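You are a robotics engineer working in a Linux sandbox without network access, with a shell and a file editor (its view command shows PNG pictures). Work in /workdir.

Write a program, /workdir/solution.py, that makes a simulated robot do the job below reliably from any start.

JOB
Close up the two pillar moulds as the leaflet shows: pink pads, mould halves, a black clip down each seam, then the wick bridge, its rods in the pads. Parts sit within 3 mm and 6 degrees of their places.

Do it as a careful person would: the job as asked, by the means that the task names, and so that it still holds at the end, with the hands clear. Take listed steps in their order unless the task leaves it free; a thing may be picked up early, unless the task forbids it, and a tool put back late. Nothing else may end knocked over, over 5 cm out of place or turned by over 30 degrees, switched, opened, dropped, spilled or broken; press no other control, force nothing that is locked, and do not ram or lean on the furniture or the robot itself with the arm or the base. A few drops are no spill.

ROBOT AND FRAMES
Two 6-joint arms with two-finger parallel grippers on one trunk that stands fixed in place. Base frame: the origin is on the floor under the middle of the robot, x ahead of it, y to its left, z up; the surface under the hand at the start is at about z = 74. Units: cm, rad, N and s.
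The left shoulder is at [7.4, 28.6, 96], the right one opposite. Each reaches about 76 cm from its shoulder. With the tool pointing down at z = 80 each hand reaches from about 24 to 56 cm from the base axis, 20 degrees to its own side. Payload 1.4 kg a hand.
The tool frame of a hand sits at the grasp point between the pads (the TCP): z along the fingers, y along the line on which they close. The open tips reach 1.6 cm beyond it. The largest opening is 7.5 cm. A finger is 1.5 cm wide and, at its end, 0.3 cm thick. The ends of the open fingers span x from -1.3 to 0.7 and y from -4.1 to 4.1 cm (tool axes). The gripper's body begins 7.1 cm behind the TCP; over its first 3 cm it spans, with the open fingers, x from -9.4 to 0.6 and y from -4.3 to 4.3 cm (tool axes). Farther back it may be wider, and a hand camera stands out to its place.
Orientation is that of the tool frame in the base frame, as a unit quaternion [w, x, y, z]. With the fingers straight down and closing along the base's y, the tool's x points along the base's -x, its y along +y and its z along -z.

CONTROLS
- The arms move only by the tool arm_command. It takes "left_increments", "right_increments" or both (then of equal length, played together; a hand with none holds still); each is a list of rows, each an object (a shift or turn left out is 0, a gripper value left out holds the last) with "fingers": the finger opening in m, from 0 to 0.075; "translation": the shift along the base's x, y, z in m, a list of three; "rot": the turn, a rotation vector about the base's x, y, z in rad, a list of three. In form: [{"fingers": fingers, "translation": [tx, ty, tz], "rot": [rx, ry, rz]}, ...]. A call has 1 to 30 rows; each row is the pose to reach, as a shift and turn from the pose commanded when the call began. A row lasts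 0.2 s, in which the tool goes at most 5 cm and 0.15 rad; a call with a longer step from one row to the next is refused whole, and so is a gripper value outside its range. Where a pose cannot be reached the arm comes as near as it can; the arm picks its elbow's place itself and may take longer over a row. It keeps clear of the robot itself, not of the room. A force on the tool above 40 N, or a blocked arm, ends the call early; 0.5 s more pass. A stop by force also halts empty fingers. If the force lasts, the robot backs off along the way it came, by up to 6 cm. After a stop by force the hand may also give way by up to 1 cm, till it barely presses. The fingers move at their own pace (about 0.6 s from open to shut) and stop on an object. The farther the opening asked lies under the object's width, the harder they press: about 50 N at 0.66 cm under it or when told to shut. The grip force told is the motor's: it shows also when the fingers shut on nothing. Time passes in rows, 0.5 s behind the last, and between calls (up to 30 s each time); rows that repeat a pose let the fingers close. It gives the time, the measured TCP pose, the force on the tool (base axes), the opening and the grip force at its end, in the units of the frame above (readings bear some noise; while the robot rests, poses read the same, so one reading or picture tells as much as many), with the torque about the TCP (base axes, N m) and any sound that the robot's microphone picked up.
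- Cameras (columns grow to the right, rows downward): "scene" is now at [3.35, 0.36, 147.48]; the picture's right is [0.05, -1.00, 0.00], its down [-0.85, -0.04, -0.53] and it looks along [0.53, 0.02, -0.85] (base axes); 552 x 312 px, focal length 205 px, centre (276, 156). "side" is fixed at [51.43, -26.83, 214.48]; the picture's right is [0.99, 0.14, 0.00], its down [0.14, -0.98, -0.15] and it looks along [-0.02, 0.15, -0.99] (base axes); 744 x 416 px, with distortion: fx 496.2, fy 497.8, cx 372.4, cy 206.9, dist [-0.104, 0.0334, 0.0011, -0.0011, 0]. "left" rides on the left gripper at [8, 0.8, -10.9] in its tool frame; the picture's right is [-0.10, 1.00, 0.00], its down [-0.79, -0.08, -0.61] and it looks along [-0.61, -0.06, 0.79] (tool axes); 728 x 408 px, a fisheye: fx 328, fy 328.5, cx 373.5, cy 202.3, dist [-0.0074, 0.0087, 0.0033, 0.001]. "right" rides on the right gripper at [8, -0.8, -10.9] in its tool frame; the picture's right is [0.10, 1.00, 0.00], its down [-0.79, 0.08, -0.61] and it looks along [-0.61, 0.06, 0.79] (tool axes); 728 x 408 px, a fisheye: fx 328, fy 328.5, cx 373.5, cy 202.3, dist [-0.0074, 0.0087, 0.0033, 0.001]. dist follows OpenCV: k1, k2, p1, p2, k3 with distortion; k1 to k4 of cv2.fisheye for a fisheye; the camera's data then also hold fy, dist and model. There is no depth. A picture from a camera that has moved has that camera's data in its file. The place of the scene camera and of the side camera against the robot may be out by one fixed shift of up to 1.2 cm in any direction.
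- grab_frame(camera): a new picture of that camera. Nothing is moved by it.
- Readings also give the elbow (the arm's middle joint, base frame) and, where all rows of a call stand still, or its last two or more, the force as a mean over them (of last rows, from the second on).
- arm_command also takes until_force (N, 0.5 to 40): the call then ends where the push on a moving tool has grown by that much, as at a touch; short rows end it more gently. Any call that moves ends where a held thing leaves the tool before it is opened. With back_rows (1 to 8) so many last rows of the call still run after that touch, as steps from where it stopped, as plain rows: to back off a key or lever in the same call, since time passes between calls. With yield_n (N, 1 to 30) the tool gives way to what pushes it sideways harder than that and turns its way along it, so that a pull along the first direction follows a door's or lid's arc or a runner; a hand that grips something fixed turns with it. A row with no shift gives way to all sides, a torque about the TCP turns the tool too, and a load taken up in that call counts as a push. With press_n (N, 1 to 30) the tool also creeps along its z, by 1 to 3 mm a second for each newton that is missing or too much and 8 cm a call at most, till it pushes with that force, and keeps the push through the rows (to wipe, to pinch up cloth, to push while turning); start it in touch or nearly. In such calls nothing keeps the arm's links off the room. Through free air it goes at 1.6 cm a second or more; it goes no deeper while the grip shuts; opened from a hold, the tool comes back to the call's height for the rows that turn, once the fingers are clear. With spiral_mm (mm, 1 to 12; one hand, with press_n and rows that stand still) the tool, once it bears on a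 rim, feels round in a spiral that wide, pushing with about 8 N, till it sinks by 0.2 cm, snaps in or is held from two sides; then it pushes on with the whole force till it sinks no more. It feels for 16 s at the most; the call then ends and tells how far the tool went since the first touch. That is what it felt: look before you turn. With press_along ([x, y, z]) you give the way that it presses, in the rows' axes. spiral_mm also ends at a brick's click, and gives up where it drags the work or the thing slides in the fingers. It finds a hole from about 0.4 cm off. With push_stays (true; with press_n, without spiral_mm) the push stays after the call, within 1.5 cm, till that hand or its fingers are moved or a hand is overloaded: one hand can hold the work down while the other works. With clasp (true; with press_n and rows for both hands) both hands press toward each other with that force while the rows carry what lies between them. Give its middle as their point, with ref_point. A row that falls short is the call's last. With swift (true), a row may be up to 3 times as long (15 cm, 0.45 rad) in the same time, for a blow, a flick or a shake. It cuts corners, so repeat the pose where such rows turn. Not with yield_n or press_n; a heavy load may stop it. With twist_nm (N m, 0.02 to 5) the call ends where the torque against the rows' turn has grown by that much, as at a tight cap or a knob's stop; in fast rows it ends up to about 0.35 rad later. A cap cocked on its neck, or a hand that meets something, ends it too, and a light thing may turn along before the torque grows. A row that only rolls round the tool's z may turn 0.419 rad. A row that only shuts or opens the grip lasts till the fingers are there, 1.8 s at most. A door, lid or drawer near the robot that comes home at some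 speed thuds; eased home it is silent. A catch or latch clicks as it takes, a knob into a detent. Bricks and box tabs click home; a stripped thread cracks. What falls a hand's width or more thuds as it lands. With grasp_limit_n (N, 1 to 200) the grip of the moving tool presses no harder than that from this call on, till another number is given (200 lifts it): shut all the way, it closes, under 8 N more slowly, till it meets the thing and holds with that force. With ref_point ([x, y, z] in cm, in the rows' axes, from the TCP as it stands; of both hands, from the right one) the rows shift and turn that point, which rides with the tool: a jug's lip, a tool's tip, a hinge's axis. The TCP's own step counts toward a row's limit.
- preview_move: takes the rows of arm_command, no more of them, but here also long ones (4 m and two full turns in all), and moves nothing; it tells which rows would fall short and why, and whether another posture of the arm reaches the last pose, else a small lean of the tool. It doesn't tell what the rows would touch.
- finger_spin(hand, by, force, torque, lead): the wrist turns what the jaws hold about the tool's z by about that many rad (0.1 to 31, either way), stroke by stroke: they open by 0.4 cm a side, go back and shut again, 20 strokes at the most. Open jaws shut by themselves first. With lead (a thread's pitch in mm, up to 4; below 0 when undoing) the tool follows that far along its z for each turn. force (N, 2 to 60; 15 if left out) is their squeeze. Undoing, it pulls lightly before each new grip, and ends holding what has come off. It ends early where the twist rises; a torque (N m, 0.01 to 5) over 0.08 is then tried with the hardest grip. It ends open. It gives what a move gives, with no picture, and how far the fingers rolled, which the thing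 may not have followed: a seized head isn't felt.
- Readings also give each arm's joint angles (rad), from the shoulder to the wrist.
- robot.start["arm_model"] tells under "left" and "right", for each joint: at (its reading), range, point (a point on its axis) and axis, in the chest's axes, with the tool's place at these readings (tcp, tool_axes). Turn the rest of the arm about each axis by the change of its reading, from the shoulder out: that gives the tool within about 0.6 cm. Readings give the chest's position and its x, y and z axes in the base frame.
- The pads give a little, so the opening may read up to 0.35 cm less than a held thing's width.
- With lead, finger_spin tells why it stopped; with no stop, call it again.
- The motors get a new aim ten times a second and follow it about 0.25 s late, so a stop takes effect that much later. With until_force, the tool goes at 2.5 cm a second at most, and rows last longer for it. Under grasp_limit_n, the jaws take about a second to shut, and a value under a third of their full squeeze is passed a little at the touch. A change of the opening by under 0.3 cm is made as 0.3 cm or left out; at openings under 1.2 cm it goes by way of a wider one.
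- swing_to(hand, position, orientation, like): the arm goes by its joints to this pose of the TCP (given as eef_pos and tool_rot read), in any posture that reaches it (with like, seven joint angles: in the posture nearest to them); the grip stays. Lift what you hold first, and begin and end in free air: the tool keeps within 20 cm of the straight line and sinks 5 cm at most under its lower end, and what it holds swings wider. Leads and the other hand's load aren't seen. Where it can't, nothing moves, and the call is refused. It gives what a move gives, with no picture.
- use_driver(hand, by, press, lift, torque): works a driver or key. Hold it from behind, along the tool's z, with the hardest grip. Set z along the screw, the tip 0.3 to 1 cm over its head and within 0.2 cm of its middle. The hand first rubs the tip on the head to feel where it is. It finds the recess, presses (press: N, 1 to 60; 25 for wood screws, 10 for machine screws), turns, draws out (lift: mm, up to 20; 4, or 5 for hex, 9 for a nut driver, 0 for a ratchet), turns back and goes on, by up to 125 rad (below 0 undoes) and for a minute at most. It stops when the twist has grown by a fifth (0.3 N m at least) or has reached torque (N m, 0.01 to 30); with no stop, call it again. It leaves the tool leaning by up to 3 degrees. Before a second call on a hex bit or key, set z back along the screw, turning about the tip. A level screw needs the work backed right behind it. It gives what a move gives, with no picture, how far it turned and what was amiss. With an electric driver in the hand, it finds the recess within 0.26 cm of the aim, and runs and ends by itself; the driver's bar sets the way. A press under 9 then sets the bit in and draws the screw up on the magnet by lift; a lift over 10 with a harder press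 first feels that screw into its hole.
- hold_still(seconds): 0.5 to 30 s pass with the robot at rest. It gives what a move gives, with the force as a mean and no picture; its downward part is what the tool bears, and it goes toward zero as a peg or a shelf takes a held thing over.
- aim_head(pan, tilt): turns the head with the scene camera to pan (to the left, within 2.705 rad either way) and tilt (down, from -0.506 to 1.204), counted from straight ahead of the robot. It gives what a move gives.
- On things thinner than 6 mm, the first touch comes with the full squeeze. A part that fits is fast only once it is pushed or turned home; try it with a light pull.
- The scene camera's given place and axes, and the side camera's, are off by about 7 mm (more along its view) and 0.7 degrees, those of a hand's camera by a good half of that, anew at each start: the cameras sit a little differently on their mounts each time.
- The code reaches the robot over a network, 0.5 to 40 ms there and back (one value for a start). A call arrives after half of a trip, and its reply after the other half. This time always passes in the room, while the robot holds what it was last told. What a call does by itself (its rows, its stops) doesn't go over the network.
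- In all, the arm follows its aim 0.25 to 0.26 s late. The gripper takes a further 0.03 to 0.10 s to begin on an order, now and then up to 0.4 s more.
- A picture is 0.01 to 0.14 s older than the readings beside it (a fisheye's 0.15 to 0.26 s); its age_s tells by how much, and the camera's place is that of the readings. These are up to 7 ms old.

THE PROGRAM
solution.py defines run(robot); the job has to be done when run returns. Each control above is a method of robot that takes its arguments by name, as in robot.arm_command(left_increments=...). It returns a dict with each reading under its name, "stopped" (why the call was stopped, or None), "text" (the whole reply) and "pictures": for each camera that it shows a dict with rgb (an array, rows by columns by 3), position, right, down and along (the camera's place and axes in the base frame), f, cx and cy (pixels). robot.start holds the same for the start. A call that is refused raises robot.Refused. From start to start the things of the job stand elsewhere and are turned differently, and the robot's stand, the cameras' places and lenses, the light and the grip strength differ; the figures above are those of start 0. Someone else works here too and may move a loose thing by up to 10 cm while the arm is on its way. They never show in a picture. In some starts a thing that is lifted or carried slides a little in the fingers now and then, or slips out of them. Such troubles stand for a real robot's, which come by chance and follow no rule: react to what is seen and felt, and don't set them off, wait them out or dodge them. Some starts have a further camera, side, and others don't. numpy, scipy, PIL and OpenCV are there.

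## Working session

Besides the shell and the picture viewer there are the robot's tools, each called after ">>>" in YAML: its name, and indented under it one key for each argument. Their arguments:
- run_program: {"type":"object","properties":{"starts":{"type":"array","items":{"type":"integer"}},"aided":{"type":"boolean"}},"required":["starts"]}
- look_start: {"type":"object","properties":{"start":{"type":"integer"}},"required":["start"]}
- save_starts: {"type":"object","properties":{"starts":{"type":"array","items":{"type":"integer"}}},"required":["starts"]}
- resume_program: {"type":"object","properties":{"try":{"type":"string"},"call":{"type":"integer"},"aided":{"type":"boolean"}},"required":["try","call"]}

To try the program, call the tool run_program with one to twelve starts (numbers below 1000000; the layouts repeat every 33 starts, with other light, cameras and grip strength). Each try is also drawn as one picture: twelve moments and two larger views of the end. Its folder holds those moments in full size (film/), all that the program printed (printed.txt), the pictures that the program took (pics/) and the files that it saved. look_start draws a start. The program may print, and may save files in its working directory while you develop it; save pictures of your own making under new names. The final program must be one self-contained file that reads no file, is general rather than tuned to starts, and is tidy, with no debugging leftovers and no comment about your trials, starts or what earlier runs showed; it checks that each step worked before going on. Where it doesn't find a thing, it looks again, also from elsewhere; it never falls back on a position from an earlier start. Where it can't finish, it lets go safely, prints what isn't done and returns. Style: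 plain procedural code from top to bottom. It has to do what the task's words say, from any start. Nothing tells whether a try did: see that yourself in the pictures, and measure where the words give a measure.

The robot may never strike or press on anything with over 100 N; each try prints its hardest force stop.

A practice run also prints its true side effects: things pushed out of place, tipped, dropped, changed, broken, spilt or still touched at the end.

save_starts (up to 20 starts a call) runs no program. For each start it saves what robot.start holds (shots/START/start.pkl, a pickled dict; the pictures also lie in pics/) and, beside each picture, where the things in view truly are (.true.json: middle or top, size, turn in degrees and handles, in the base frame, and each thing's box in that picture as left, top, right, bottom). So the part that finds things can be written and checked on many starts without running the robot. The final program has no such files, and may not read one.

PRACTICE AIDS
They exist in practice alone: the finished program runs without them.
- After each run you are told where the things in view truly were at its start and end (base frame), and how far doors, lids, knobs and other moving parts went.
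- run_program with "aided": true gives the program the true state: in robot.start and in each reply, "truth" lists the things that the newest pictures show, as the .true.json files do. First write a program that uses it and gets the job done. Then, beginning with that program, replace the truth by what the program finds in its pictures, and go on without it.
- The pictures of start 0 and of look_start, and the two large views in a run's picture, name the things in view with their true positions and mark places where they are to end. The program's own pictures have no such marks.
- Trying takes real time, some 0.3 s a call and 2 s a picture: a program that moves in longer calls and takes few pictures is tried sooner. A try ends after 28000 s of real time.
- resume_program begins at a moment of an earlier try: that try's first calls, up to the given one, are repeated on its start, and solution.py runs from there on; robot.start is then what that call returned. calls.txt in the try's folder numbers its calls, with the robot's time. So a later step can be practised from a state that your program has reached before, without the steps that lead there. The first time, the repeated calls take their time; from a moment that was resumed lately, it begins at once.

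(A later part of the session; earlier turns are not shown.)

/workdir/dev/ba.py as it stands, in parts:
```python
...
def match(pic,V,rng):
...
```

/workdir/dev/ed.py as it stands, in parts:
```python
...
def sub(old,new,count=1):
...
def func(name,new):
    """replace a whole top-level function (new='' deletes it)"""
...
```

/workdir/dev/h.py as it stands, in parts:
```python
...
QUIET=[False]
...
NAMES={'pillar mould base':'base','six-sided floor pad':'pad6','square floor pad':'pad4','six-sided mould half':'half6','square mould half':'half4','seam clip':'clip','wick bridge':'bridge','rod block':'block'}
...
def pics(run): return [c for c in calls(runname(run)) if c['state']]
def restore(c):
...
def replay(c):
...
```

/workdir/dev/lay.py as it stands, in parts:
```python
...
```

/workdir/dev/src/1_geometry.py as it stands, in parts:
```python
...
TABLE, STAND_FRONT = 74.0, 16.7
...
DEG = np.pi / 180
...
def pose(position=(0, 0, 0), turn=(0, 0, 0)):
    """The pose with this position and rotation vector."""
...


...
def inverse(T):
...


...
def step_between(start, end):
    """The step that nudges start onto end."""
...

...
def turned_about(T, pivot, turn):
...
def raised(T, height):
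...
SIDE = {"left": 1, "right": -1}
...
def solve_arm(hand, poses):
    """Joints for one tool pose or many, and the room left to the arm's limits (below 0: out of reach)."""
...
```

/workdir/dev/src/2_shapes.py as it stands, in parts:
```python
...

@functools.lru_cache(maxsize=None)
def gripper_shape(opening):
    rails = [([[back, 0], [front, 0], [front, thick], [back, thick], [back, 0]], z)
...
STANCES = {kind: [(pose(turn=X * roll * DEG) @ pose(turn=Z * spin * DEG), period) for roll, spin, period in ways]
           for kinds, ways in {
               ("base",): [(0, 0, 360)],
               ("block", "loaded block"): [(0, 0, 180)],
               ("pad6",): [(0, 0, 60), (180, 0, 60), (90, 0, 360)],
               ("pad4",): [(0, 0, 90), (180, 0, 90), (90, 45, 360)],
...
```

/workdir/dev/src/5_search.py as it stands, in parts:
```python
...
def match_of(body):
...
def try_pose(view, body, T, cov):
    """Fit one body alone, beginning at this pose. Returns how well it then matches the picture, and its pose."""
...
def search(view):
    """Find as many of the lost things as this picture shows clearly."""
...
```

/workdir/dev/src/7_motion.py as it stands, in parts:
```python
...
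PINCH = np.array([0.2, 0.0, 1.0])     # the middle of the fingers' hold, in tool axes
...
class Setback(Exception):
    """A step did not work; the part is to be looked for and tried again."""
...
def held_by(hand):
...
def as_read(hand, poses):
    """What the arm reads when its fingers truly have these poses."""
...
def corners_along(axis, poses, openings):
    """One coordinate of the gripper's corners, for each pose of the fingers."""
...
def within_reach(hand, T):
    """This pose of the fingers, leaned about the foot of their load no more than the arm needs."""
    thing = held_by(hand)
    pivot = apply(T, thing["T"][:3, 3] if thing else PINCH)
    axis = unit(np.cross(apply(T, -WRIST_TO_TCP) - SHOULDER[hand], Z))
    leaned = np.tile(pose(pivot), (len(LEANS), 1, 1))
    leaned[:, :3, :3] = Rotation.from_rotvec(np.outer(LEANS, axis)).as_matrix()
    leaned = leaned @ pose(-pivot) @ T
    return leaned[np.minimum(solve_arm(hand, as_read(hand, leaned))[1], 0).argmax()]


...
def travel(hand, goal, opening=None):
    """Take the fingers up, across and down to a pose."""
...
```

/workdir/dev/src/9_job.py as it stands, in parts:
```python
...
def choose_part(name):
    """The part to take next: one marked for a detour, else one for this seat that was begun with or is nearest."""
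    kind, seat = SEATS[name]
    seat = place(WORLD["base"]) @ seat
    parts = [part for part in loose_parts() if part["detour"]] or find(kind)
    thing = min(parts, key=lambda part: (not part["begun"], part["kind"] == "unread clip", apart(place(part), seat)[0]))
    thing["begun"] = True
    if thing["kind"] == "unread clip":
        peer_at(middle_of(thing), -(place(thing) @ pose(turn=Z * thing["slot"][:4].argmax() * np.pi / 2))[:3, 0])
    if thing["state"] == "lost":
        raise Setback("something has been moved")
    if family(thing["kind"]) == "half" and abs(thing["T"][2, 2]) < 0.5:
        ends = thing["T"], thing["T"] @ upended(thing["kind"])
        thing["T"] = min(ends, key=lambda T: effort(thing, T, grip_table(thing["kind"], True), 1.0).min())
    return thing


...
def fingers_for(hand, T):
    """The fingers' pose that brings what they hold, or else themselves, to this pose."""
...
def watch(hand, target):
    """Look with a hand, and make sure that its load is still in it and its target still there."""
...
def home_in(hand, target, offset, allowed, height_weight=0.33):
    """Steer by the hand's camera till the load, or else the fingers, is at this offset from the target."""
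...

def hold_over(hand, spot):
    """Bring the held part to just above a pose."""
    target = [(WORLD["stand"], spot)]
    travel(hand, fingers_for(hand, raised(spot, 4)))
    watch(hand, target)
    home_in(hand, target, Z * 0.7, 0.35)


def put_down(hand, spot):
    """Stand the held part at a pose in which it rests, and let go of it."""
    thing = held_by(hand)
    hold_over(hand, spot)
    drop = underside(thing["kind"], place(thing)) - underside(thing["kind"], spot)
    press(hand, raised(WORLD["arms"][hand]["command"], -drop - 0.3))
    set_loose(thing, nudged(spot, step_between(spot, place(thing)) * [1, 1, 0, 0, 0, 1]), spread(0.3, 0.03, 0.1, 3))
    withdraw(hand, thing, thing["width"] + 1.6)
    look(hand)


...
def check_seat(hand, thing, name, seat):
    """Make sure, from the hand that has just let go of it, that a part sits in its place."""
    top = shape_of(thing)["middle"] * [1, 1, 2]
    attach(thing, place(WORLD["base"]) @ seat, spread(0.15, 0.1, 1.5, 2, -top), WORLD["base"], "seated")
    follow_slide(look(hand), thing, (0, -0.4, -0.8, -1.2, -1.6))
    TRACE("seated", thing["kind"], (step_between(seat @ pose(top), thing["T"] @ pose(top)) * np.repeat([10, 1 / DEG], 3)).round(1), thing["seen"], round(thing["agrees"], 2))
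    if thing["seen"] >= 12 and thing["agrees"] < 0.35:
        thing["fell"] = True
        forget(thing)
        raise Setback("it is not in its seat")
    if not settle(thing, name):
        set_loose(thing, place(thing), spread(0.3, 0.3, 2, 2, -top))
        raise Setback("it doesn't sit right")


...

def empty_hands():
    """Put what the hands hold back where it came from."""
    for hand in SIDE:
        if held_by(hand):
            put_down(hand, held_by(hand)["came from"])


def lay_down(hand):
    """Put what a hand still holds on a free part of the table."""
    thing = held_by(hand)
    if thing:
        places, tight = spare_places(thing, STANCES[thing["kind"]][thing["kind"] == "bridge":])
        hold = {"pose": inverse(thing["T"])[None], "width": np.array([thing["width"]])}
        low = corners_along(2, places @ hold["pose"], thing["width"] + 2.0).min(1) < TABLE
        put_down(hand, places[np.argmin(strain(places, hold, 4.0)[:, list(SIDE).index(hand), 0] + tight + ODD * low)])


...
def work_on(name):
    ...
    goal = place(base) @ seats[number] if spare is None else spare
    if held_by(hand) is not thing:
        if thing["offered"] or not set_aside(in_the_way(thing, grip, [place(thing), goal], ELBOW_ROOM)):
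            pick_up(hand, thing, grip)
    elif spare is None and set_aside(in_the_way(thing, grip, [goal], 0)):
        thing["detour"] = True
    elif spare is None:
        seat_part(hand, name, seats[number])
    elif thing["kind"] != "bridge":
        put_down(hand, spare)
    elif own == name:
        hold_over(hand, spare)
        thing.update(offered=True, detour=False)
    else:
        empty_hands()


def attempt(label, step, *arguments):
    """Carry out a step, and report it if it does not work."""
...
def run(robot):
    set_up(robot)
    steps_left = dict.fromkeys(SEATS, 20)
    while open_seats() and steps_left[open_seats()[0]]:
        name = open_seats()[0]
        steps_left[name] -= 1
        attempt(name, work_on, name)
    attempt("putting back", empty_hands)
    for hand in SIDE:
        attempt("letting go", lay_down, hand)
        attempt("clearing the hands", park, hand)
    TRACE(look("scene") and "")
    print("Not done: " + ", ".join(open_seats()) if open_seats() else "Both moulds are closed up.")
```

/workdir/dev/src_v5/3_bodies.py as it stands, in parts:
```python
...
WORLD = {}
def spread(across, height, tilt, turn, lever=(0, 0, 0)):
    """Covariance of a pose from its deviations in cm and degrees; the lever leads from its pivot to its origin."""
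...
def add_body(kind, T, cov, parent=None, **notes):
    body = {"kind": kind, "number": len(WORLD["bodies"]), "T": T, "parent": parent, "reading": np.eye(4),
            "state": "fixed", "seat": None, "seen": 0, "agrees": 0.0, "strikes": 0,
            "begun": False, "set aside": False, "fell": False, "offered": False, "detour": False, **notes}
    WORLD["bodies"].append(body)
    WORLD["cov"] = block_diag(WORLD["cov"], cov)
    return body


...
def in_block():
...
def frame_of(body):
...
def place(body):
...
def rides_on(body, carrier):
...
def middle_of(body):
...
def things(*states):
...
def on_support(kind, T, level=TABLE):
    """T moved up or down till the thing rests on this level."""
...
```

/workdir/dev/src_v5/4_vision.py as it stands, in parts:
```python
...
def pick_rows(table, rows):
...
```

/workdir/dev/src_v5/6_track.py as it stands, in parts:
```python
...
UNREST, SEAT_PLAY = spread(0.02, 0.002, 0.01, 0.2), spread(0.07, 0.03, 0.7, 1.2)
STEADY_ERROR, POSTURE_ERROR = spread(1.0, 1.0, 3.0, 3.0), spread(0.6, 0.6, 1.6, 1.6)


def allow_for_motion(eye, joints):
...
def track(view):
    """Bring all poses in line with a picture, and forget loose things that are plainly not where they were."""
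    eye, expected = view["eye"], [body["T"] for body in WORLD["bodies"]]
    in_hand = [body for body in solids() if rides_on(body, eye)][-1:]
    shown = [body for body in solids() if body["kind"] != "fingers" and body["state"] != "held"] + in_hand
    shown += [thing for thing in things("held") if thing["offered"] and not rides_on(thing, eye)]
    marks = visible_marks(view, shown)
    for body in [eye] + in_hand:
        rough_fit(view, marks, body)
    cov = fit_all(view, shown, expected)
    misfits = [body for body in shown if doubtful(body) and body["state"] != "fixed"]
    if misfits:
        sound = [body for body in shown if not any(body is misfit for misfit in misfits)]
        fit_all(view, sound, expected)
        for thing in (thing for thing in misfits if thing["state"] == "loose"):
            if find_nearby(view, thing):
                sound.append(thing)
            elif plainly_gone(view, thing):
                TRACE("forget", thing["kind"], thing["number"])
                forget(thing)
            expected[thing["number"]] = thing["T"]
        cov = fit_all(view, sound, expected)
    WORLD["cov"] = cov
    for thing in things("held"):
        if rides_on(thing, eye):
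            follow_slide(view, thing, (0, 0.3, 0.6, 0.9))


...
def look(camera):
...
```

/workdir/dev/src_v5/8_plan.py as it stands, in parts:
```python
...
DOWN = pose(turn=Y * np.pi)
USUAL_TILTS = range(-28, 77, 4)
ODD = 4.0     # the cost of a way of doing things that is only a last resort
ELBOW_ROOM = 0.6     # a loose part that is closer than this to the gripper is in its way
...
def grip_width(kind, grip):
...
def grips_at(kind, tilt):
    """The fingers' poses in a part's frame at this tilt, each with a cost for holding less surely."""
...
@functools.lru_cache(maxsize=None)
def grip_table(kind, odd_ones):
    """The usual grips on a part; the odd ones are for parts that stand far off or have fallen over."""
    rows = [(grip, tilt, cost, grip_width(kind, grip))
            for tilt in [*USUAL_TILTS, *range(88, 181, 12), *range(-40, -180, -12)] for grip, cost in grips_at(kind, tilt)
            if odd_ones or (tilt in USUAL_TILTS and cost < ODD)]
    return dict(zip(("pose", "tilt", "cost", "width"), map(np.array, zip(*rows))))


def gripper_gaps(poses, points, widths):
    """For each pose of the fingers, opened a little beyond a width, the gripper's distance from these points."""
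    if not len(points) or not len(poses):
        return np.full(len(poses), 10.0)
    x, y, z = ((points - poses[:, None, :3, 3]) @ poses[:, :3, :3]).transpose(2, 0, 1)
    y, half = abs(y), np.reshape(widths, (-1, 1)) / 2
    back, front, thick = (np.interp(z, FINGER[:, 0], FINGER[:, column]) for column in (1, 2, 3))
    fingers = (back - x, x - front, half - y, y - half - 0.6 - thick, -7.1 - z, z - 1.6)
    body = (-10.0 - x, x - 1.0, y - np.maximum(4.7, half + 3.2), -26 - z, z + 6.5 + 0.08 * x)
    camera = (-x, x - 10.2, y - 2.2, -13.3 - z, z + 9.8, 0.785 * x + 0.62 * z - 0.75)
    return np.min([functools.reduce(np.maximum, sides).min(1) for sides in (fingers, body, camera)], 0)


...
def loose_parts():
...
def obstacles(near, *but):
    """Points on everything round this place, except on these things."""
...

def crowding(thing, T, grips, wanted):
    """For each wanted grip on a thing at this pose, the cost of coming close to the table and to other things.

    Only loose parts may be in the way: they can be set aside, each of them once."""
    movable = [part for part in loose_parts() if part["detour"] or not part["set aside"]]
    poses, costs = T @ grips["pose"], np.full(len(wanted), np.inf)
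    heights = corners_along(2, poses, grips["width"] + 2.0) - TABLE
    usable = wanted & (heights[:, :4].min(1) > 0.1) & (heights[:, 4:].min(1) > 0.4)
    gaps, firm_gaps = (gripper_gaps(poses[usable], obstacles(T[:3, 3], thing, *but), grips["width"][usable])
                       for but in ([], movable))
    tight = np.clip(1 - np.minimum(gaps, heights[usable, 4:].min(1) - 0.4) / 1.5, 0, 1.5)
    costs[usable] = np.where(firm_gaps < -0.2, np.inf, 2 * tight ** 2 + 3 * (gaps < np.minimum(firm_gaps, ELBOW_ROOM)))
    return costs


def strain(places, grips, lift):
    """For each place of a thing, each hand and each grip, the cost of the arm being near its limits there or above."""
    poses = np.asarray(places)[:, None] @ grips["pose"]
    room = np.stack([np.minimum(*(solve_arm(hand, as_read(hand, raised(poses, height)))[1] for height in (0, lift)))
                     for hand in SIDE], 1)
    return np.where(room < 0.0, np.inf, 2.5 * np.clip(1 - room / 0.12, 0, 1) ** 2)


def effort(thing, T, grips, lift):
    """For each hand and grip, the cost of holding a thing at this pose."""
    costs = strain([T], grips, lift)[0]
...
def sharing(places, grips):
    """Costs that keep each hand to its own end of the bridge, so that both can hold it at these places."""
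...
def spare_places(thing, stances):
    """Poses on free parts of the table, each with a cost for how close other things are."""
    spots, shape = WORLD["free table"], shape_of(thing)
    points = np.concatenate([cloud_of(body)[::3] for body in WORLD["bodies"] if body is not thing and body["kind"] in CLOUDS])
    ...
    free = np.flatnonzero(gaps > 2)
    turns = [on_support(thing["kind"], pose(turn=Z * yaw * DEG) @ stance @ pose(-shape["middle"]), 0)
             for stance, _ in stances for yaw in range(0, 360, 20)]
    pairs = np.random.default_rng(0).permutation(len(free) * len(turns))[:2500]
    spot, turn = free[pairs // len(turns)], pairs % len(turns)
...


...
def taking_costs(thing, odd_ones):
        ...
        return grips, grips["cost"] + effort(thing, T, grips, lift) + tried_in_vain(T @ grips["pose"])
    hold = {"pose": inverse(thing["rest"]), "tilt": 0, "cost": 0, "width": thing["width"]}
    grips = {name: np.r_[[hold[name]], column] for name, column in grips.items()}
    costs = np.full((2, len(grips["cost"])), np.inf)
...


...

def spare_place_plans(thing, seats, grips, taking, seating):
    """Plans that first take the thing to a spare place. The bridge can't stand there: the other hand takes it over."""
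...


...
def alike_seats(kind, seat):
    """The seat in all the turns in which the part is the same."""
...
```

View /workdir/v/a.png

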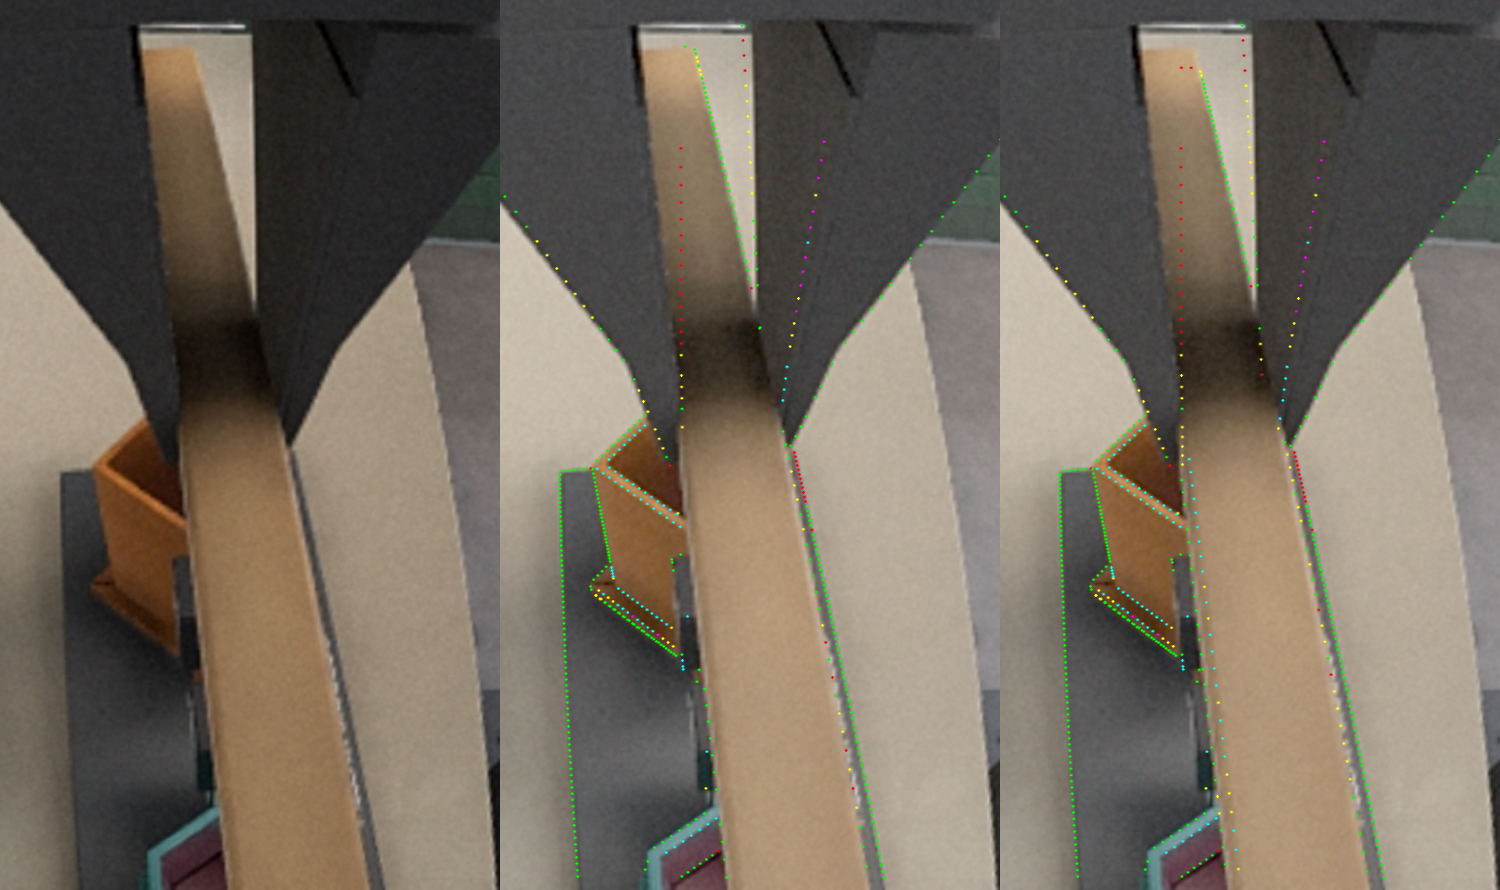

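```bash
cd /workdir/dev
python - <<'E'
from ed import *
func('follow_slide','''
def follow_slide(view, thing, slides, droops, leeway):
    """See whether a held or just seated thing matches the picture clearly better when slid down or drooping so far."""
    T, first, grades = thing["T"], thing["first rest"], {name: thing[name] for name in ("seen", "agrees", "creases")}
    starts = [pose(-slide * frame_of(thing)[2, :3]) @ first for slide in slides]
    starts += [turned_about(first, PINCH, Y * droop * DEG) for droop in droops]
    matches = [(match_of(thing) + 0.1, T, grades)]
    for start in starts if grades["agrees"] < 0.92 else ():
        score, slid = try_pose(view, thing, start, leeway * thing["play"])
        if thing["seen"] >= max(15, 0.7 * grades["seen"]) and thing["agrees"] > grades["agrees"] + 0.06:
            matches.append((score, slid, {name: thing[name] for name in grades}))
    score, slid, grades = max(matches, key=lambda match: match[0])
    thing.update(T=slid, **grades)
    if slid is not T:
        TRACE("slid", thing["kind"], round(matches[0][0] - 0.1, 2), round(score, 2), thing["seen"], (step_between(thing["rest"], slid) * np.repeat([10, 1 / DEG], 3)).round(1))
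        thing["rest"] = slid
''')
sub('''        if rides_on(thing, eye):
            follow_slide(view, thing, (0, 0.3, 0.6, 0.9))''','''        if rides_on(thing, eye) or thing["offered"]:
            follow_slide(view, thing, (0, 0.3, 0.6, 0.9), (-9, -4.5, 4.5, 9) * (thing["kind"] == "bridge"), ALONG_PADS)''')
sub('''follow_slide(look(hand), thing, (0, -0.4, -0.8, -1.2, -1.6))''','''follow_slide(look(hand), thing, (0, -0.4, -0.8, -1.2, -1.6), (), 6)''')
sub('''STEADY_ERROR, POSTURE_ERROR = spread(1.0, 1.0, 3.0, 3.0), spread(0.6, 0.6, 1.6, 1.6)
''','''STEADY_ERROR, POSTURE_ERROR = spread(1.0, 1.0, 3.0, 3.0), spread(0.6, 0.6, 1.6, 1.6)
ALONG_PADS = np.outer(*[[2.5, 1, 2.5, 1, 2.5, 1]] * 2)     # widens a held thing's play in the ways that it can slide
''')
E
cat > t_slid.py <<'E'
"""replay all pictures in which a slide was adopted"""
exec(open('/workdir/dev/h.py').read())
import os,re
L=[]
def TRACE(*a):
    if a[0]=='slid': L.append(a)
for run in sorted(os.listdir('/workdir/runs')):
    if run[:3] not in sys.argv[1:]: continue
    lines=[l for l in open(f'/workdir/runs/{run}/trace.txt') if ' slid ' in l]
    if not lines: continue
    P=pics(run)
    for l in lines[:4]:
        print(run,l.strip()[:110])
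E
python t_slid.py 012 013; cat tr.sh; cat tail.py
```

```text
012_start1 [393 p162 t598] slid clip 0.75 0.9 33 [ 3.4  0.4  2.  -0.5 -0.5  0. ]
012_start10 [178 p72 t275] slid half4 0.75 0.88 76 [8.3 1.1 5.4 0.3 1.5 1.1]
012_start10 [235 p95 t364] slid clip 0.6 0.72 16 [ 1.8  0.7 -1.2 -0.6  2.9  0.8]
012_start10 [252 p101 t392] slid clip 0.75 0.91 20 [-3.2  1.6  6.5 -0.3  2.1 -0.2]
012_start12 [24 p9 t44] slid pad6 0.81 0.94 31 [ 0.   0.2  0.  -0.6  0.7  0. ]
012_start12 [130 p54 t202] slid half6 0.37 0.64 49 [ 0.   0.2  4.9 -1.  -1.4 -1.4]
012_start12 [134 p56 t208] slid half6 0.54 0.72 52 [ 0.3  0.7 -7.1  0.2  1.1  1.7]
012_start12 [142 p59 t220] slid half6 0.41 0.55 50 [ 0.5 -0.5  7.5 -0.9  0.  -2.2]
012_start14 [128 p50 t203] slid half6 0.74 0.91 17 [ 0.3  0.   0.9 -0.2  0.2 -0. ]
012_start14 [230 p90 t364] slid clip 0.7 0.98 29 [-2.   0.  -1.2  0.1  0.5  0.3]
012_start14 [268 p106 t417] slid clip 0.49 0.68 22 [-1.4 -0.3  3.2  1.5  1.9  6. ]
012_start14 [289 p116 t445] slid clip 0.4 0.54 17 [ 3.3 -0.  -0.4 -0.2  2.4  0.9]
012_start15 [235 p98 t350] slid clip 0.6 0.85 28 [-1.9  0.4 -3.  -0.2  0.2  0.1]
012_start15 [278 p117 t413] slid clip 0.55 0.72 24 [ 1.7 -0.3 -0.8  0.9  4.3  0.6]
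012_start17 [240 p97 t369] slid clip 0.72 0.86 23 [-0.9  0.2 -0.  -0.1 -0.  -1.9]
012_start17 [531 p209 t754] slid bridge 0.71 0.91 78 [-1.5  2.6 10.6 -1.5 -3.9  0.1]
013_start1 [392 p158 t607] slid clip 0.59 0.74 32 [-1.8  0.2 -0.9 -0.4 -0.   0.1]
013_start1 [394 p159 t610] slid clip 0.61 0.72 32 [ 2.7 -0.9 -0.8  1.7  3.2  0.6]
013_start1 [440 p180 t675] slid clip 0.83 0.95 34 [-0.1 -0.2 -1.4  0.9 -2.3  1.3]
013_start1 [463 p191 t704] slid clip 0.8 0.93 30 [ 0.1  0.1  1.3 -0.7  2.8 -1.1]
013_start12 [242 p97 t392] slid clip 0.82 1.01 42 [-2.4  0.   3.6  0.4 -4.7 -0.1]
013_start17 [257 p104 t395] slid clip 0.54 0.69 20 [-2.  -0.8  0.2 -0.3  1.5 -2.6]
013_start20 [149 p59 t236] slid half6 0.91 1.01 78 [-1.4  0.1  0.1 -0.4  0.3  0.4]
013_start20 [264 p109 t407] slid clip 0.57 0.78 16 [ 2.5 -0.1 -2.   0.4  2.8  0.2]
013_start21 [257 p104 t398] slid clip 0.84 0.94 23 [-0.3 -0.   0.5 -1.1  1.3 -0.5]
013_start21 [317 p129 t492] slid clip 0.77 0.9 34 [-0.6 -0.5 -0.6  0.5 -0.6  0.5]
013_start22 [49 p20 t76] slid pad4 0.79 1.0 39 [ 0.  -0.3 -2.2  0.6 -0.6 -0.1]
013_start22 [131 p53 t207] slid half6 0.79 0.98 30 [-1.   0.1  0.  -0.5  0.8 -3.2]
013_start22 [312 p128 t482] slid clip 0.57 0.72 17 [-5.   1.4 -0.6  2.   2.9  4.5]
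013_start23 [194 p78 t304] slid half4 0.92 1.04 45 [-2.4 -0.4  3.2  0.2 -2.2  0.1]
013_start23 [251 p101 t394] slid clip 0.35 0.57 17 [ 0.8  0.3  1.4 -0.9  2.4  0.2]
013_start23 [335 p135 t524] slid clip 0.65 0.77 42 [ 2.9 -0.1 -1.   0.5  3.6  3.3]
013_start24 [163 p66 t254] slid half4 0.83 0.97 42 [ 0.4 -0.1 -1.   0.3 -0.1  0. ]
013_start24 [333 p137 t507] slid clip 0.54 0.69 30 [ 1.6  0.  -1.1  0.1  1.6  0.8]
013_start26 [378 p156 t584] slid bridge 0.76 0.86 93 [ 0.3  5.8  5.5 -3.8  0.   0.6]
013_start28 [53 p22 t87] slid pad4 0.5 0.92 49 [-1.2 -0.2 -3.4  0.5 -0.5 -0.1]
013_start28 [216 p88 t335] slid clip 0.83 0.94 36 [-1.6 -0.3 -2.5  0.3  1.2 -0.1]
013_start28 [367 p152 t561] slid bridge 0.78 0.88 93 [-2.   0.1  2.4 -0.  -1.3  0.1]
013_start29 [184 p74 t290] slid clip 0.68 0.85 20 [-0.3  0.4  0.7 -0.4  1.7 -0.1]
013_start29 [213 p87 t332] slid clip 0.6 0.74 20 [ 3.8 -1.5  5.2  1.9 -0.6 -0.9]
013_start30 [322 p130 t507] slid clip 0.61 0.72 17 [ 2.5  0.3 -0.2 -0.1  3.8 -0.8]
013_start30 [372 p151 t583] slid clip 0.65 0.76 28 [-0.6  0.9  2.2  0.   1.6  0.5]
# tr.sh RUN:start from to  (call numbers)
awk -v a=$2 -v b=$3 '{n=substr($1,2)+0; if(n>=a&&n<=b)print}' /workdir/runs/${1/:/_start}/trace.txt | grep -v "stripe" | sed 's/  */ /g' | cut -c1-${4:-140}


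# ================= development tail
import time, pickle, traceback, base64, zlib
np.set_printoptions(suppress=True, linewidth=200, precision=2)
DEV = {"n": 0, "clock": 0, "log": None, "truth": None, "pic": 0}
def TRACE(*a):
    if DEV["log"] is None: DEV["log"] = open("trace.txt", "w")
    print(f"[{DEV['n']} p{DEV['pic']-1} t{DEV['clock']:.0f}]", *a, file=DEV["log"], flush=True)
def state_bytes():
    return pickle.dumps({k: v for k, v in WORLD.items() if k != "robot"})
class Spy:
    def __init__(self, robot):
        self.robot, self.start, self.Refused, self.out = robot, robot.start, robot.Refused, open("calls.pkl", "wb")
    def __getattr__(self, name):
        def call(**kw):
            state = state_bytes() if name == "grab_frame" else None
            r = getattr(self.robot, name)(**kw)
            DEV["n"] += 1; DEV["clock"] = r.get("clock", DEV["clock"]); DEV["pic"] += name == "grab_frame"
            text = r.get("text", ""); extra = (text.split("clock:")[0] + " ".join(text.split("head pan")[-1].split("\n")[1:])).strip()
            if name != "grab_frame" and (r.get("stopped") or extra): TRACE("REPLY", r.get("stopped"), extra[:300])
            pickle.dump({"n": DEV["n"], "name": name, "kw": kw, "state": state, "reply": {k: v for k, v in r.items() if k != "pictures" or name == "grab_frame"}}, self.out); self.out.flush()
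            return {k: v for k, v in r.items() if k != "truth"}
        return call
real_run = run
def run(robot):
    t = time.process_time()
    try:
        if "RESUME" in globals():
            WORLD.update(pickle.loads(zlib.decompress(base64.b64decode(RESUME))), robot=Spy(robot))
            resumed()
        else:
            real_run(Spy(robot))
    except Exception:
        TRACE(traceback.format_exc()); print(traceback.format_exc()[-400:])
    TRACE("END cpu", time.process_time() - t)
```

```bash
cd /workdir/dev; cat > t_slid.py <<'E'
"""replay all pictures in which a slide was adopted; error of the held thing relative to a seated/base reference"""
exec(open('/workdir/dev/h.py').read())
import os,re
QUIET[0]=True
new=follow_slide
ns=dict(globals()); src=open('/workdir/dev/src_v5/6_track.py').read(); m=re.search(r'^def follow_slide\(.*?(?=^\S)',src,re.M|re.S)
exec(m.group(0).replace('def follow_slide','def old_'))
V={'none':lambda *a:None,'old':lambda v,t,s,*a:old_(v,t,s),'new':new}
for run in sorted(os.listdir('/workdir/runs')):
    if run[:3] not in sys.argv[1:]: continue
    lines=[l for l in open(f'/workdir/runs/{run}/trace.txt') if ' slid ' in l]
    if not lines: continue
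    P=pics(run)
    for i in [int(l.split()[1][1:]) for l in lines[:4]]+[237,238,239]*(run=='013_start1'):
        c=P[i]; restore(c)
        if not things('held'): continue
        out=[]
        for k,follow_slide in V.items():
            replay(c); b=things('held')[0]
            ts=[np.array(t['centre']) for t in c['reply']['truth'] if NAMES.get(t['name'])==b['kind']]
            e=min((middle_of(b)-t for t in ts),key=np.linalg.norm) if ts else np.zeros(3)
            out.append(f"{k} {(e*10).round().astype(int)} {b['agrees']:.2f}")
        print(run[:3],run[9:],i,b['kind'],*out,flush=True)
E
export OMP_NUM_THREADS=1; python t_slid.py 012 > /tmp/a0 & python t_slid.py 013 > /tmp/a1; wait; cat /tmp/a0 /tmp/a1 | sed 's/  */ /g'
```

```text
012 1 162 clip none [ 2 -6 -2] 0.73 old [ 2 -6 -6] 0.89 new [ 2 -6 -6] 0.89
012 10 72 half4 none [ 0 -1 0] 0.68 old [ -3 -3 -10] 0.83 new [-3 -3 -5] 0.85
012 10 95 clip none [-1 -3 0] 0.65 old [-1 -3 0] 0.74 new [-1 -2 1] 0.74
012 10 101 clip none [-1 -4 1] 0.84 old [-3 -4 -6] 0.94 new [-1 -4 1] 0.84
012 12 9 pad6 none [ 2 -5 1] 0.78 old [ 3 -5 1] 0.93 new [ 3 -5 0] 0.93
012 12 54 half6 none [ 18 -26 17] 0.35 old [ 19 -25 13] 0.64 new [ 19 -25 13] 0.72
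012 12 56 half6 none [ 19 -23 14] 0.53 old [ 16 -26 19] 0.72 new [ 17 -26 19] 0.71
012 12 59 half6 none [ 19 -27 13] 0.40 old [ 21 -25 6] 0.53 new [ 21 -26 12] 0.68
012 14 50 half6 none [-1 -3 -1] 0.89 old [-1 -3 -2] 0.94 new [-1 -3 -1] 0.89
012 14 90 clip none [-1 -2 -2] 0.70 old [ 0 -3 -1] 0.96 new [ 0 -3 -1] 0.96
012 14 116 clip none [ 1 -4 -1] 0.39 old [-1 -2 -1] 0.54 new [ 0 -2 -1] 0.53
012 15 98 clip none [ 2 -1 -3] 0.60 old [2 0 1] 0.87 new [2 0 1] 0.87
012 15 117 clip none [ 3 -1 0] 0.59 old [ 3 -1 0] 0.74 new [ 3 0 -1] 0.73
012 17 97 clip none [-1 -2 0] 0.72 old [-1 -2 0] 0.88 new [-1 -2 0] 0.72
012 17 209 bridge none [-4 1 10] 0.73 old [-1 2 2] 0.95 new [-1 1 1] 0.94
013 1 158 clip none [ 4 -4 -2] 0.59 old [ 6 -3 -1] 0.71 new [ 5 -3 0] 0.76
013 1 159 clip none [ 5 -2 1] 0.59 old [ 4 -4 1] 0.69 new [ 5 -2 1] 0.59
013 1 180 clip none [ 5 -5 1] 0.80 old [ 4 -7 2] 0.93 new [ 3 -7 2] 0.93
013 1 191 clip none [ 3 -8 1] 0.78 old [ 4 -6 0] 0.92 new [ 4 -6 0] 0.92
013 1 237 bridge none [ 0 -3 10] 0.60 old [-2 -1 -2] 0.83 new [1 0 0] 0.78
013 1 238 bridge none [ 1 -3 8] 0.56 old [1 0 3] 0.73 new [ 1 1 -1] 0.78
013 1 239 bridge none [ 1 -3 8] 0.56 old [-1 -1 -1] 0.79 new [1 1 0] 0.86
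013 12 97 clip none [-2 -6 5] 0.86 old [-2 -6 2] 0.98 new [-1 -6 1] 0.98
013 20 59 half6 none [-3 4 -2] 0.84 old [-3 4 -2] 0.95 new [-3 4 0] 0.96
013 20 109 clip none [-3 4 -1] 0.57 old [-3 3 0] 0.83 new [-3 2 0] 0.83
013 21 104 clip none [ 0 6 -1] 0.86 old [ 0 5 -2] 0.97 new [ 0 6 -1] 0.86
013 21 129 clip none [0 6 0] 0.81 old [0 6 0] 0.92 new [0 6 0] 0.92
013 22 20 pad4 none [-7 -4 -1] 0.73 old [-6 -3 0] 0.96 new [-6 -3 1] 0.96
013 22 53 half6 none [-3 -1 -1] 0.78 old [-3 -1 0] 0.94 new [-3 -1 0] 0.93
013 23 78 half4 none [-2 -2 3] 0.89 old [-2 -2 1] 0.97 new [-2 -2 1] 0.97
013 23 101 clip none [-3 -2 0] 0.31 old [-3 -2 -2] 0.55 new [-3 -2 -2] 0.55
013 23 135 clip none [-3 0 -1] 0.63 old [-3 -1 0] 0.73 new [-3 0 -1] 0.63
013 24 66 half4 none [-2 2 0] 0.77 old [-2 2 0] 0.92 new [-2 2 0] 0.94
013 24 137 clip none [-2 1 0] 0.53 old [-2 1 0] 0.68 new [-2 1 0] 0.67
013 26 156 bridge none [-1 4 1] 0.79 old [ 1 5 -4] 0.78 new [-1 4 1] 0.79
013 28 22 pad4 none [-4 0 -3] 0.47 old [-3 -1 1] 0.86 new [-3 -1 1] 0.86
013 28 88 clip none [-1 -2 0] 0.82 old [-1 -1 1] 0.93 new [-1 -2 0] 0.82
013 28 152 bridge none [-1 0 2] 0.81 old [-1 -1 1] 0.91 new [-1 -1 1] 0.91
013 29 74 clip none [-2 -5 0] 0.69 old [-2 -4 -1] 0.91 new [-2 -4 -1] 0.86
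013 29 87 clip none [-2 -5 0] 0.63 old [-1 -8 -6] 0.81 new [-2 -5 0] 0.63
013 30 130 clip none [-1 3 -1] 0.65 old [-1 4 -1] 0.73 new [-1 3 -1] 0.65
013 30 151 clip none [-3 3 0] 0.68 old [-3 4 -2] 0.82 new [-3 5 -2] 0.81
```

```bash
cd /workdir/dev; python - <<'E'
from ed import *
func('crowding','''
def table_gaps(poses, grips):
    """How far the fingertips, and the rest of the gripper, stay from the table. A present hold is allowed a little more."""
    heights = corners_along(2, poses, grips["width"] + 2.0) - TABLE
    return heights[..., :4].min(-1) - 0.1 + grips["leeway"], heights[..., 4:].min(-1) - 0.4 + grips["leeway"]


def crowding(thing, T, grips, wanted):
    """For each wanted grip on a thing at this pose, the cost of coming close to the table and to other things.

    Only loose parts may be in the way: they can be set aside, each of them once."""
    movable = [part for part in loose_parts() if part["detour"] or not part["set aside"]]
    poses, costs = T @ grips["pose"], np.full(len(wanted), np.inf)
    under_tips, under_body = table_gaps(poses, grips)
    usable = wanted & (under_tips > 0) & (under_body > 0)
    gaps, firm_gaps = (gripper_gaps(poses[usable], obstacles(T[:3, 3], thing, *but), grips["width"][usable])
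                       for but in ([], movable))
    tight = np.clip(1 - np.minimum(gaps, under_body[usable]) / 1.5, 0, 1.5)
    costs[usable] = np.where(firm_gaps < -0.2, np.inf, 2 * tight ** 2 + 3 * (gaps < np.minimum(firm_gaps, ELBOW_ROOM)))
    return costs
''')
sub('''    rows = [(grip, tilt, cost, grip_width(kind, grip))''','''    rows = [(grip, tilt, cost, grip_width(kind, grip), 0.0)''')
sub('''("pose", "tilt", "cost", "width"), map''','''("pose", "tilt", "cost", "width", "leeway"), map''')
E
cat > /tmp/t.py <<'E'
exec(open('/workdir/dev/h.py').read())
P=pics('013:1'); c=[c for c in P if c['n']<=37][-1]; replay(c); th=things('held')[0]
g=inverse(th['rest']); print(th['kind'],corners_along(2,g,th['width']+2).round(2))
E
python /tmp/t.py; sh tr.sh 013:1 20 40 | grep -v miss
```

```text
pad6 [ 1.57  1.57  2.45  2.45 14.46 14.46  5.22  5.22 -0.02 -0.02 -0.43 -0.43]
[24 p8 t44] JOB six-sided pad
[24 p8 t44] plan pad6 loose right tilt 56 extra 0.0 cost 8.28 direct 13.92 pick 2.26 seat 2.28 [53. -5.]
[35 p13 t64] closed 4.22
[37 p14 t66] JOB six-sided pad
[37 p14 t66] plan pad6 held right tilt 0 extra 0 cost 7.54 direct 7.54 pick 0.0 seat 2.36 None
[37 p14 t66] set aside half4 [ 45. -14.]
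[37 p14 t66] JOB six-sided pad
[37 p14 t66] plan pad6 held right tilt 0 extra 0.0 cost 1007.54 direct 1007.54 pick 0.0 seat 2.36 None
[37 p14 t66] SETBACK no grip reaches it
[37 p14 t66] JOB six-sided pad
[37 p14 t66] plan pad6 held right tilt 0 extra 0 cost 7.54 direct 7.54 pick 0.0 seat 2.36 None
[38 p14 t74] lagging (np.float64(7.437274990567408), np.float64(0.16775681663756892))
[40 p15 t77] reconsider half6 15 110 0.93 110 0.94 0.68 0.1 0
```

```bash
cd /workdir/dev; python - <<'E'
from ed import *
sub('''"cost": 0, "width": thing["width"]}
    grips = {name''','''"cost": 0, "width": thing["width"], "leeway": 1.2}
    grips = {name''')
func('spare_place_plans','''
def onward_costs(costs, hand_over):
    """From the costs for each hand and grip of going on from spare places, those for each hand that brings a thing."""
    best = costs.min(-1)
    return np.where(hand_over[..., None], best[..., ::-1], best.min(-1, keepdims=True))[..., None]


def spare_place_plans(thing, seats, grips, taking, seating):
    """Plans that first take the thing to a spare place. The bridge can't stand there: the other hand takes it over.

    A thing that has fallen over may need up to two more spare places before it is held the right way up."""
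    places, tight = spare_places(thing, STANCES[thing["kind"]][:None if thing["fell"] else 1])
    hand_over = (thing["kind"] == "bridge") & (places[:, 2, 2] > 0.9)
    leaning = np.minimum(grips["tilt"] ** 2, 60 ** 2) / 50 ** 2
    detour = 1.2 + tight + sum(np.linalg.norm(places[:, :3, 3] - T[:3, 3], axis=1) for T in (place(thing), seats[0])) / 100
    useful = np.flatnonzero(np.isfinite(taking).any(0) | np.isfinite(seating).any(0) | thing["fell"])
    grips, taking, seating = pick_rows(grips, useful), (taking + leaning)[:, useful], seating[:, useful]
    there = strain(places, grips, 4.0) + np.where(hand_over[:, None, None], sharing(places, grips), 0)
    for _ in range(2 * thing["fell"]):
        relayed = (there + detour[:, None, None] + onward_costs(there + seating, hand_over)).min(0)
        seating = np.minimum(seating, relayed + ODD + grips["cost"] + leaning[useful])
    plans = []
    for index in np.argsort(detour + (there + taking + onward_costs(there + seating, hand_over)).min((1, 2)))[:45:3]:
        here = there[index] + crowding(thing, places[index], grips, np.isfinite(there[index]).any(0))
        total = detour[index] + here + taking + onward_costs(here + seating, hand_over[index])
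        side, grip = np.unravel_index(total.argmin(), total.shape)
        plans.append((total.min(), side, useful[grip], None, places[index]))
    return plans
''')
func('strain','''
def strain(places, grips, lift):
    """For each place of a thing, each hand and each grip, the cost of the arm being near its limits there or above."""
    poses = np.asarray(places)[:, None] @ grips["pose"]
    clear = np.minimum(*table_gaps(poses, grips)) > 0
    room = np.full((len(places), 2, len(grips["pose"])), -1.0)
    for side, hand in enumerate(SIDE):
        room[:, side][clear] = np.minimum(*(solve_arm(hand, as_read(hand, raised(poses[clear], up)))[1] for up in (0, lift)))
    return np.where(room < 0, np.inf, 2.5 * np.clip(1 - room / 0.12, 0, 1) ** 2)
''')
sub('''    under_tips, under_body = table_gaps(poses, grips)
    usable = wanted & (under_tips > 0) & (under_body > 0)
    gaps, firm_gaps = (gripper_gaps(poses[usable], obstacles(T[:3, 3], thing, *but), grips["width"][usable])
                       for but in ([], movable))
    tight = np.clip(1 - np.minimum(gaps, under_body[usable]) / 1.5, 0, 1.5)
    costs[usable] =''','''    gaps, firm_gaps = (gripper_gaps(poses[wanted], obstacles(T[:3, 3], thing, *but), grips["width"][wanted])
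                       for but in ([], movable))
    tight = np.clip(1 - np.minimum(gaps, table_gaps(poses, grips)[1][wanted]) / 1.5, 0, 1.5)
    costs[wanted] =''')
E
cat mfall.py | head -3; export OMP_NUM_THREADS=1; cd ..; python dev/mfall.py bridge 86 0 0 1 2 3 4 5 > /tmp/a0 2>&1 & python dev/mfall.py pad4 180 0 0 1 2 3 > /tmp/a1 2>&1; wait; cat /tmp/a0 /tmp/a1
```

```text
"""mfall.py kind roll spin layouts...: mock with one fallen part"""
import sys
A=sys.argv[1:]; __name__='x'
bridge 86.0 0 beL-28(inf) !!NG FAIL  cpu8
bridge 86.0 1 beL-28(inf) !!NG FAIL  cpu1
bridge 86.0 2 beL-28(inf) !!NG FAIL  cpu6
Traceback (most recent call last):
  File "/workdir/dev/mfall.py", line 29, in <module>
    if name in open_seats() and not any('!!' in l for l in LOG): attempt(name,work_on,name)
                                                                 ~~~~~~~^^^^^^^^^^^^^^^^^^^
  File "/workdir/dev/src/9_job.py", line 444, in attempt
    step(*arguments)
    ~~~~^^^^^^^^^^^^
  File "/workdir/dev/src/9_job.py", line 427, in work_on
    pick_up(hand, thing, grip)
    ~~~~~~~^^^^^^^^^^^^^^^^^^^
  File "/workdir/dev/src/9_job.py", line 211, in pick_up
    in_hand = close_on(hand, thing, grip)
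  File "/workdir/dev/src/9_job.py", line 189, in close_on
    seen, match = thing["seen"], match_of(thing)
                                 ~~~~~~~~^^^^^^^
  File "/workdir/dev/src/5_search.py", line 97, in match_of
    return body["agrees"] * body["seen"] / (body["seen"] + 3) + 0.15 * body["creases"]
                                                                       ~~~~^^^^^^^^^^^
KeyError: 'creases'
pad4 180.0 0 p4L-28(inf) !!NG FAIL  cpu2
pad4 180.0 1 p4L-28(inf) !!NG FAIL  cpu1
pad4 180.0 2 p4L-28(inf) !!NG FAIL  cpu1
pad4 180.0 3 p4L-28(inf) !!NG FAIL  cpu1
```

```bash
cd /workdir/dev; python - <<'E'
from ed import *
sub('''"seen": 0, "agrees": 0.0, "strikes": 0,''','''"seen": 0, "agrees": 0.0, "creases": 0.0, "strikes": 0,''')
sub('''            for tilt in [*USUAL_TILTS, *range(88, 181, 12), *range(-40, -180, -12)] for grip, cost in grips_at(kind, tilt)
''','''            for tilt in [*USUAL_TILTS, *ODD_TILTS] for grip, cost in grips_at(kind, tilt)
''')
sub('''USUAL_TILTS = range(-28, 77, 4)
''','''USUAL_TILTS, ODD_TILTS = range(-28, 77, 4), [*range(-176, -40, 12), -36, *range(84, 181, 12)]
''')
sub('''    turns = [on_support(thing["kind"], pose(turn=Z * yaw * DEG) @ stance @ pose(-shape["middle"]), 0)
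             for stance, _ in stances for yaw in range(0, 360, 20)]
''','''    ways = [stance @ pose(turn=Z * spin * DEG) @ pose(-shape["middle"])
            for stance, _ in stances for spin in range(0, 360, stances[0][1])]
    turns = [on_support(thing["kind"], pose(turn=Z * yaw * DEG) @ way, 0) for way in ways for yaw in range(0, 360, 20)]
''')
func('hold_over','')
sub('''    thing = held_by(hand)
    hold_over(hand, spot)
''','''    thing, target = held_by(hand), [(WORLD["stand"], spot)]
    travel(hand, fingers_for(hand, raised(spot, 4)))
    watch(hand, target)
    home_in(hand, target, Z * 0.7, 0.35)
''')
sub('''    elif thing["kind"] != "bridge":
        put_down(hand, spare)
    elif own == name:
        hold_over(hand, spare)
        thing.update(offered=True, detour=False)
    else:
        empty_hands()
''','''    elif thing["kind"] != "bridge" or spare[2, 2] < 0.9:
        put_down(hand, spare)
    elif own == name:
        hold_out(hand, spare)
    else:
        put_down(hand, easiest_place(hand, np.array(alike_seats("bridge", in_block())), 0))
''')
sub('''def put_down(hand, spot):''','''def hold_out(hand, spot):
    """Offer the held part to the other hand, a little above this pose."""
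    travel(hand, fingers_for(hand, raised(spot, 3)))
    watch(hand, [(WORLD["stand"], spot)])
    held_by(hand).update(offered=True, detour=False)


def put_down(hand, spot):''')
func('empty_hands','''
def easiest_place(hand, places, costs):
    """The one of these poses, which have these costs, at which the hand can best leave what it holds."""
    costs = costs + strain(places, present_hold(held_by(hand)), 4.0)[:, list(SIDE).index(hand), 0]
    if np.isinf(costs.min()):
        raise Setback("there is no place to put it")
    return places[costs.argmin()]
''')
func('lay_down','''
def lay_down(hand):
    """Put what a hand still holds on a free part of the table."""
    thing = held_by(hand)
    if thing:
        places, tight = spare_places(thing, STANCES[thing["kind"]])
        unsteady = (places[:, 2, 2] > 0.9) == (thing["kind"] == "bridge")
        put_down(hand, easiest_place(hand, places, tight + ODD * unsteady))
''')
sub('''    attempt("putting back", empty_hands)
''','')
sub('''    hold = {"pose": inverse(thing["rest"]), "tilt": 0, "cost": 0, "width": thing["width"], "leeway": 1.2}
    grips = {name: np.r_[[hold[name]], column] for name, column in grips.items()}
''','''    grips = {name: np.r_[column, grips[name]] for name, column in present_hold(thing).items()}
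''')
sub('''def gripper_gaps(poses''','''def present_hold(thing):
    return as_table([(inverse(thing["rest"]), 0, 0, thing["width"], 1.2)])


def gripper_gaps(poses''')
sub('''@functools.lru_cache(maxsize=None)
def grip_table(''','''def as_table(grips):
    return dict(zip(("pose", "tilt", "cost", "width", "leeway"), map(np.array, zip(*grips))))


@functools.lru_cache(maxsize=None)
def grip_table(''')
func('grip_table','''
def grip_table(kind, odd_ones):
    """The usual grips on a part; the odd ones are for parts that stand far off or have fallen over."""
    return as_table([(grip, tilt, cost, grip_width(kind, grip), 0.0)
                     for tilt in [*USUAL_TILTS, *ODD_TILTS] for grip, cost in grips_at(kind, tilt)
                     if odd_ones or (tilt in USUAL_TILTS and cost < ODD)])
''')
E
export OMP_NUM_THREADS=1; cd ..; python dev/mfall.py bridge 86 0 0 1 2 3 4 5 6 7 > /tmp/a0 2>&1 & (python dev/mfall.py pad4 180 0 0 1 2 3;python dev/mfall.py pad6 180 0 0 1 2 3) > /tmp/a1 2>&1; wait; cat /tmp/a0 /tmp/a1
```

```text
bridge 86.0 0 beL-28(inf) !!NG FAIL  cpu9
bridge 86.0 1 beL-28(inf) !!NG FAIL  cpu1
bridge 86.0 2 beL-28(inf) !!NG FAIL  cpu7
bridge 86.0 3 beL0*(11) ok {'hit clip@1': -0.5, 'hit robot stand@1': -4.17} cpu10
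bridge 86.0 4 beL-28(inf) !!NG FAIL  cpu8
bridge 86.0 5 beL-28(inf) !!NG FAIL  cpu10
bridge 86.0 6 beL0*(12) ok {'hit clip@1': -0.49} cpu9
bridge 86.0 7 beL0*(13)> beL0*(11) ok {'hit clip@2': -0.48} cpu27
pad4 180.0 0 p4R-152(16)> p4R-128(12)> p4R-128(12)> p4R-128(12)> p4R-128(12)> p4R-128(12)> p4R-128(12)> p4R-128(12)> FAIL  cpu29
pad4 180.0 1 p4R144(10)> p4R52> ok  cpu4
pad4 180.0 2 p4R144(14)> p4L-80(9)> p4L52> ok  cpu9
pad4 180.0 3 p4R-128(9)> p4R52> ok  cpu4
pad6 180.0 0 p6L-140(25)> p6L-140(25)> p6L-140(25)> p6L-140(25)> p6L-140(25)> p6L-140(25)> p6L-140(25)> p6L-140(25)> FAIL  cpu64
pad6 180.0 1 p6R-128(37)> ASIDE h6R36> p6R-128(32)> p6L-140(31)> p6L-140(31)> p6L-140(31)> p6L-140(31)> p6L-140(31)> p6L-140(31)> FAIL  cpu33
pad6 180.0 2 p6L-128*(21)> p6L60(8) ok {'hit robot stand@1': -0.92} cpu8
pad6 180.0 3 p6R-128*(22)> p6R60(8) ok  cpu6
```

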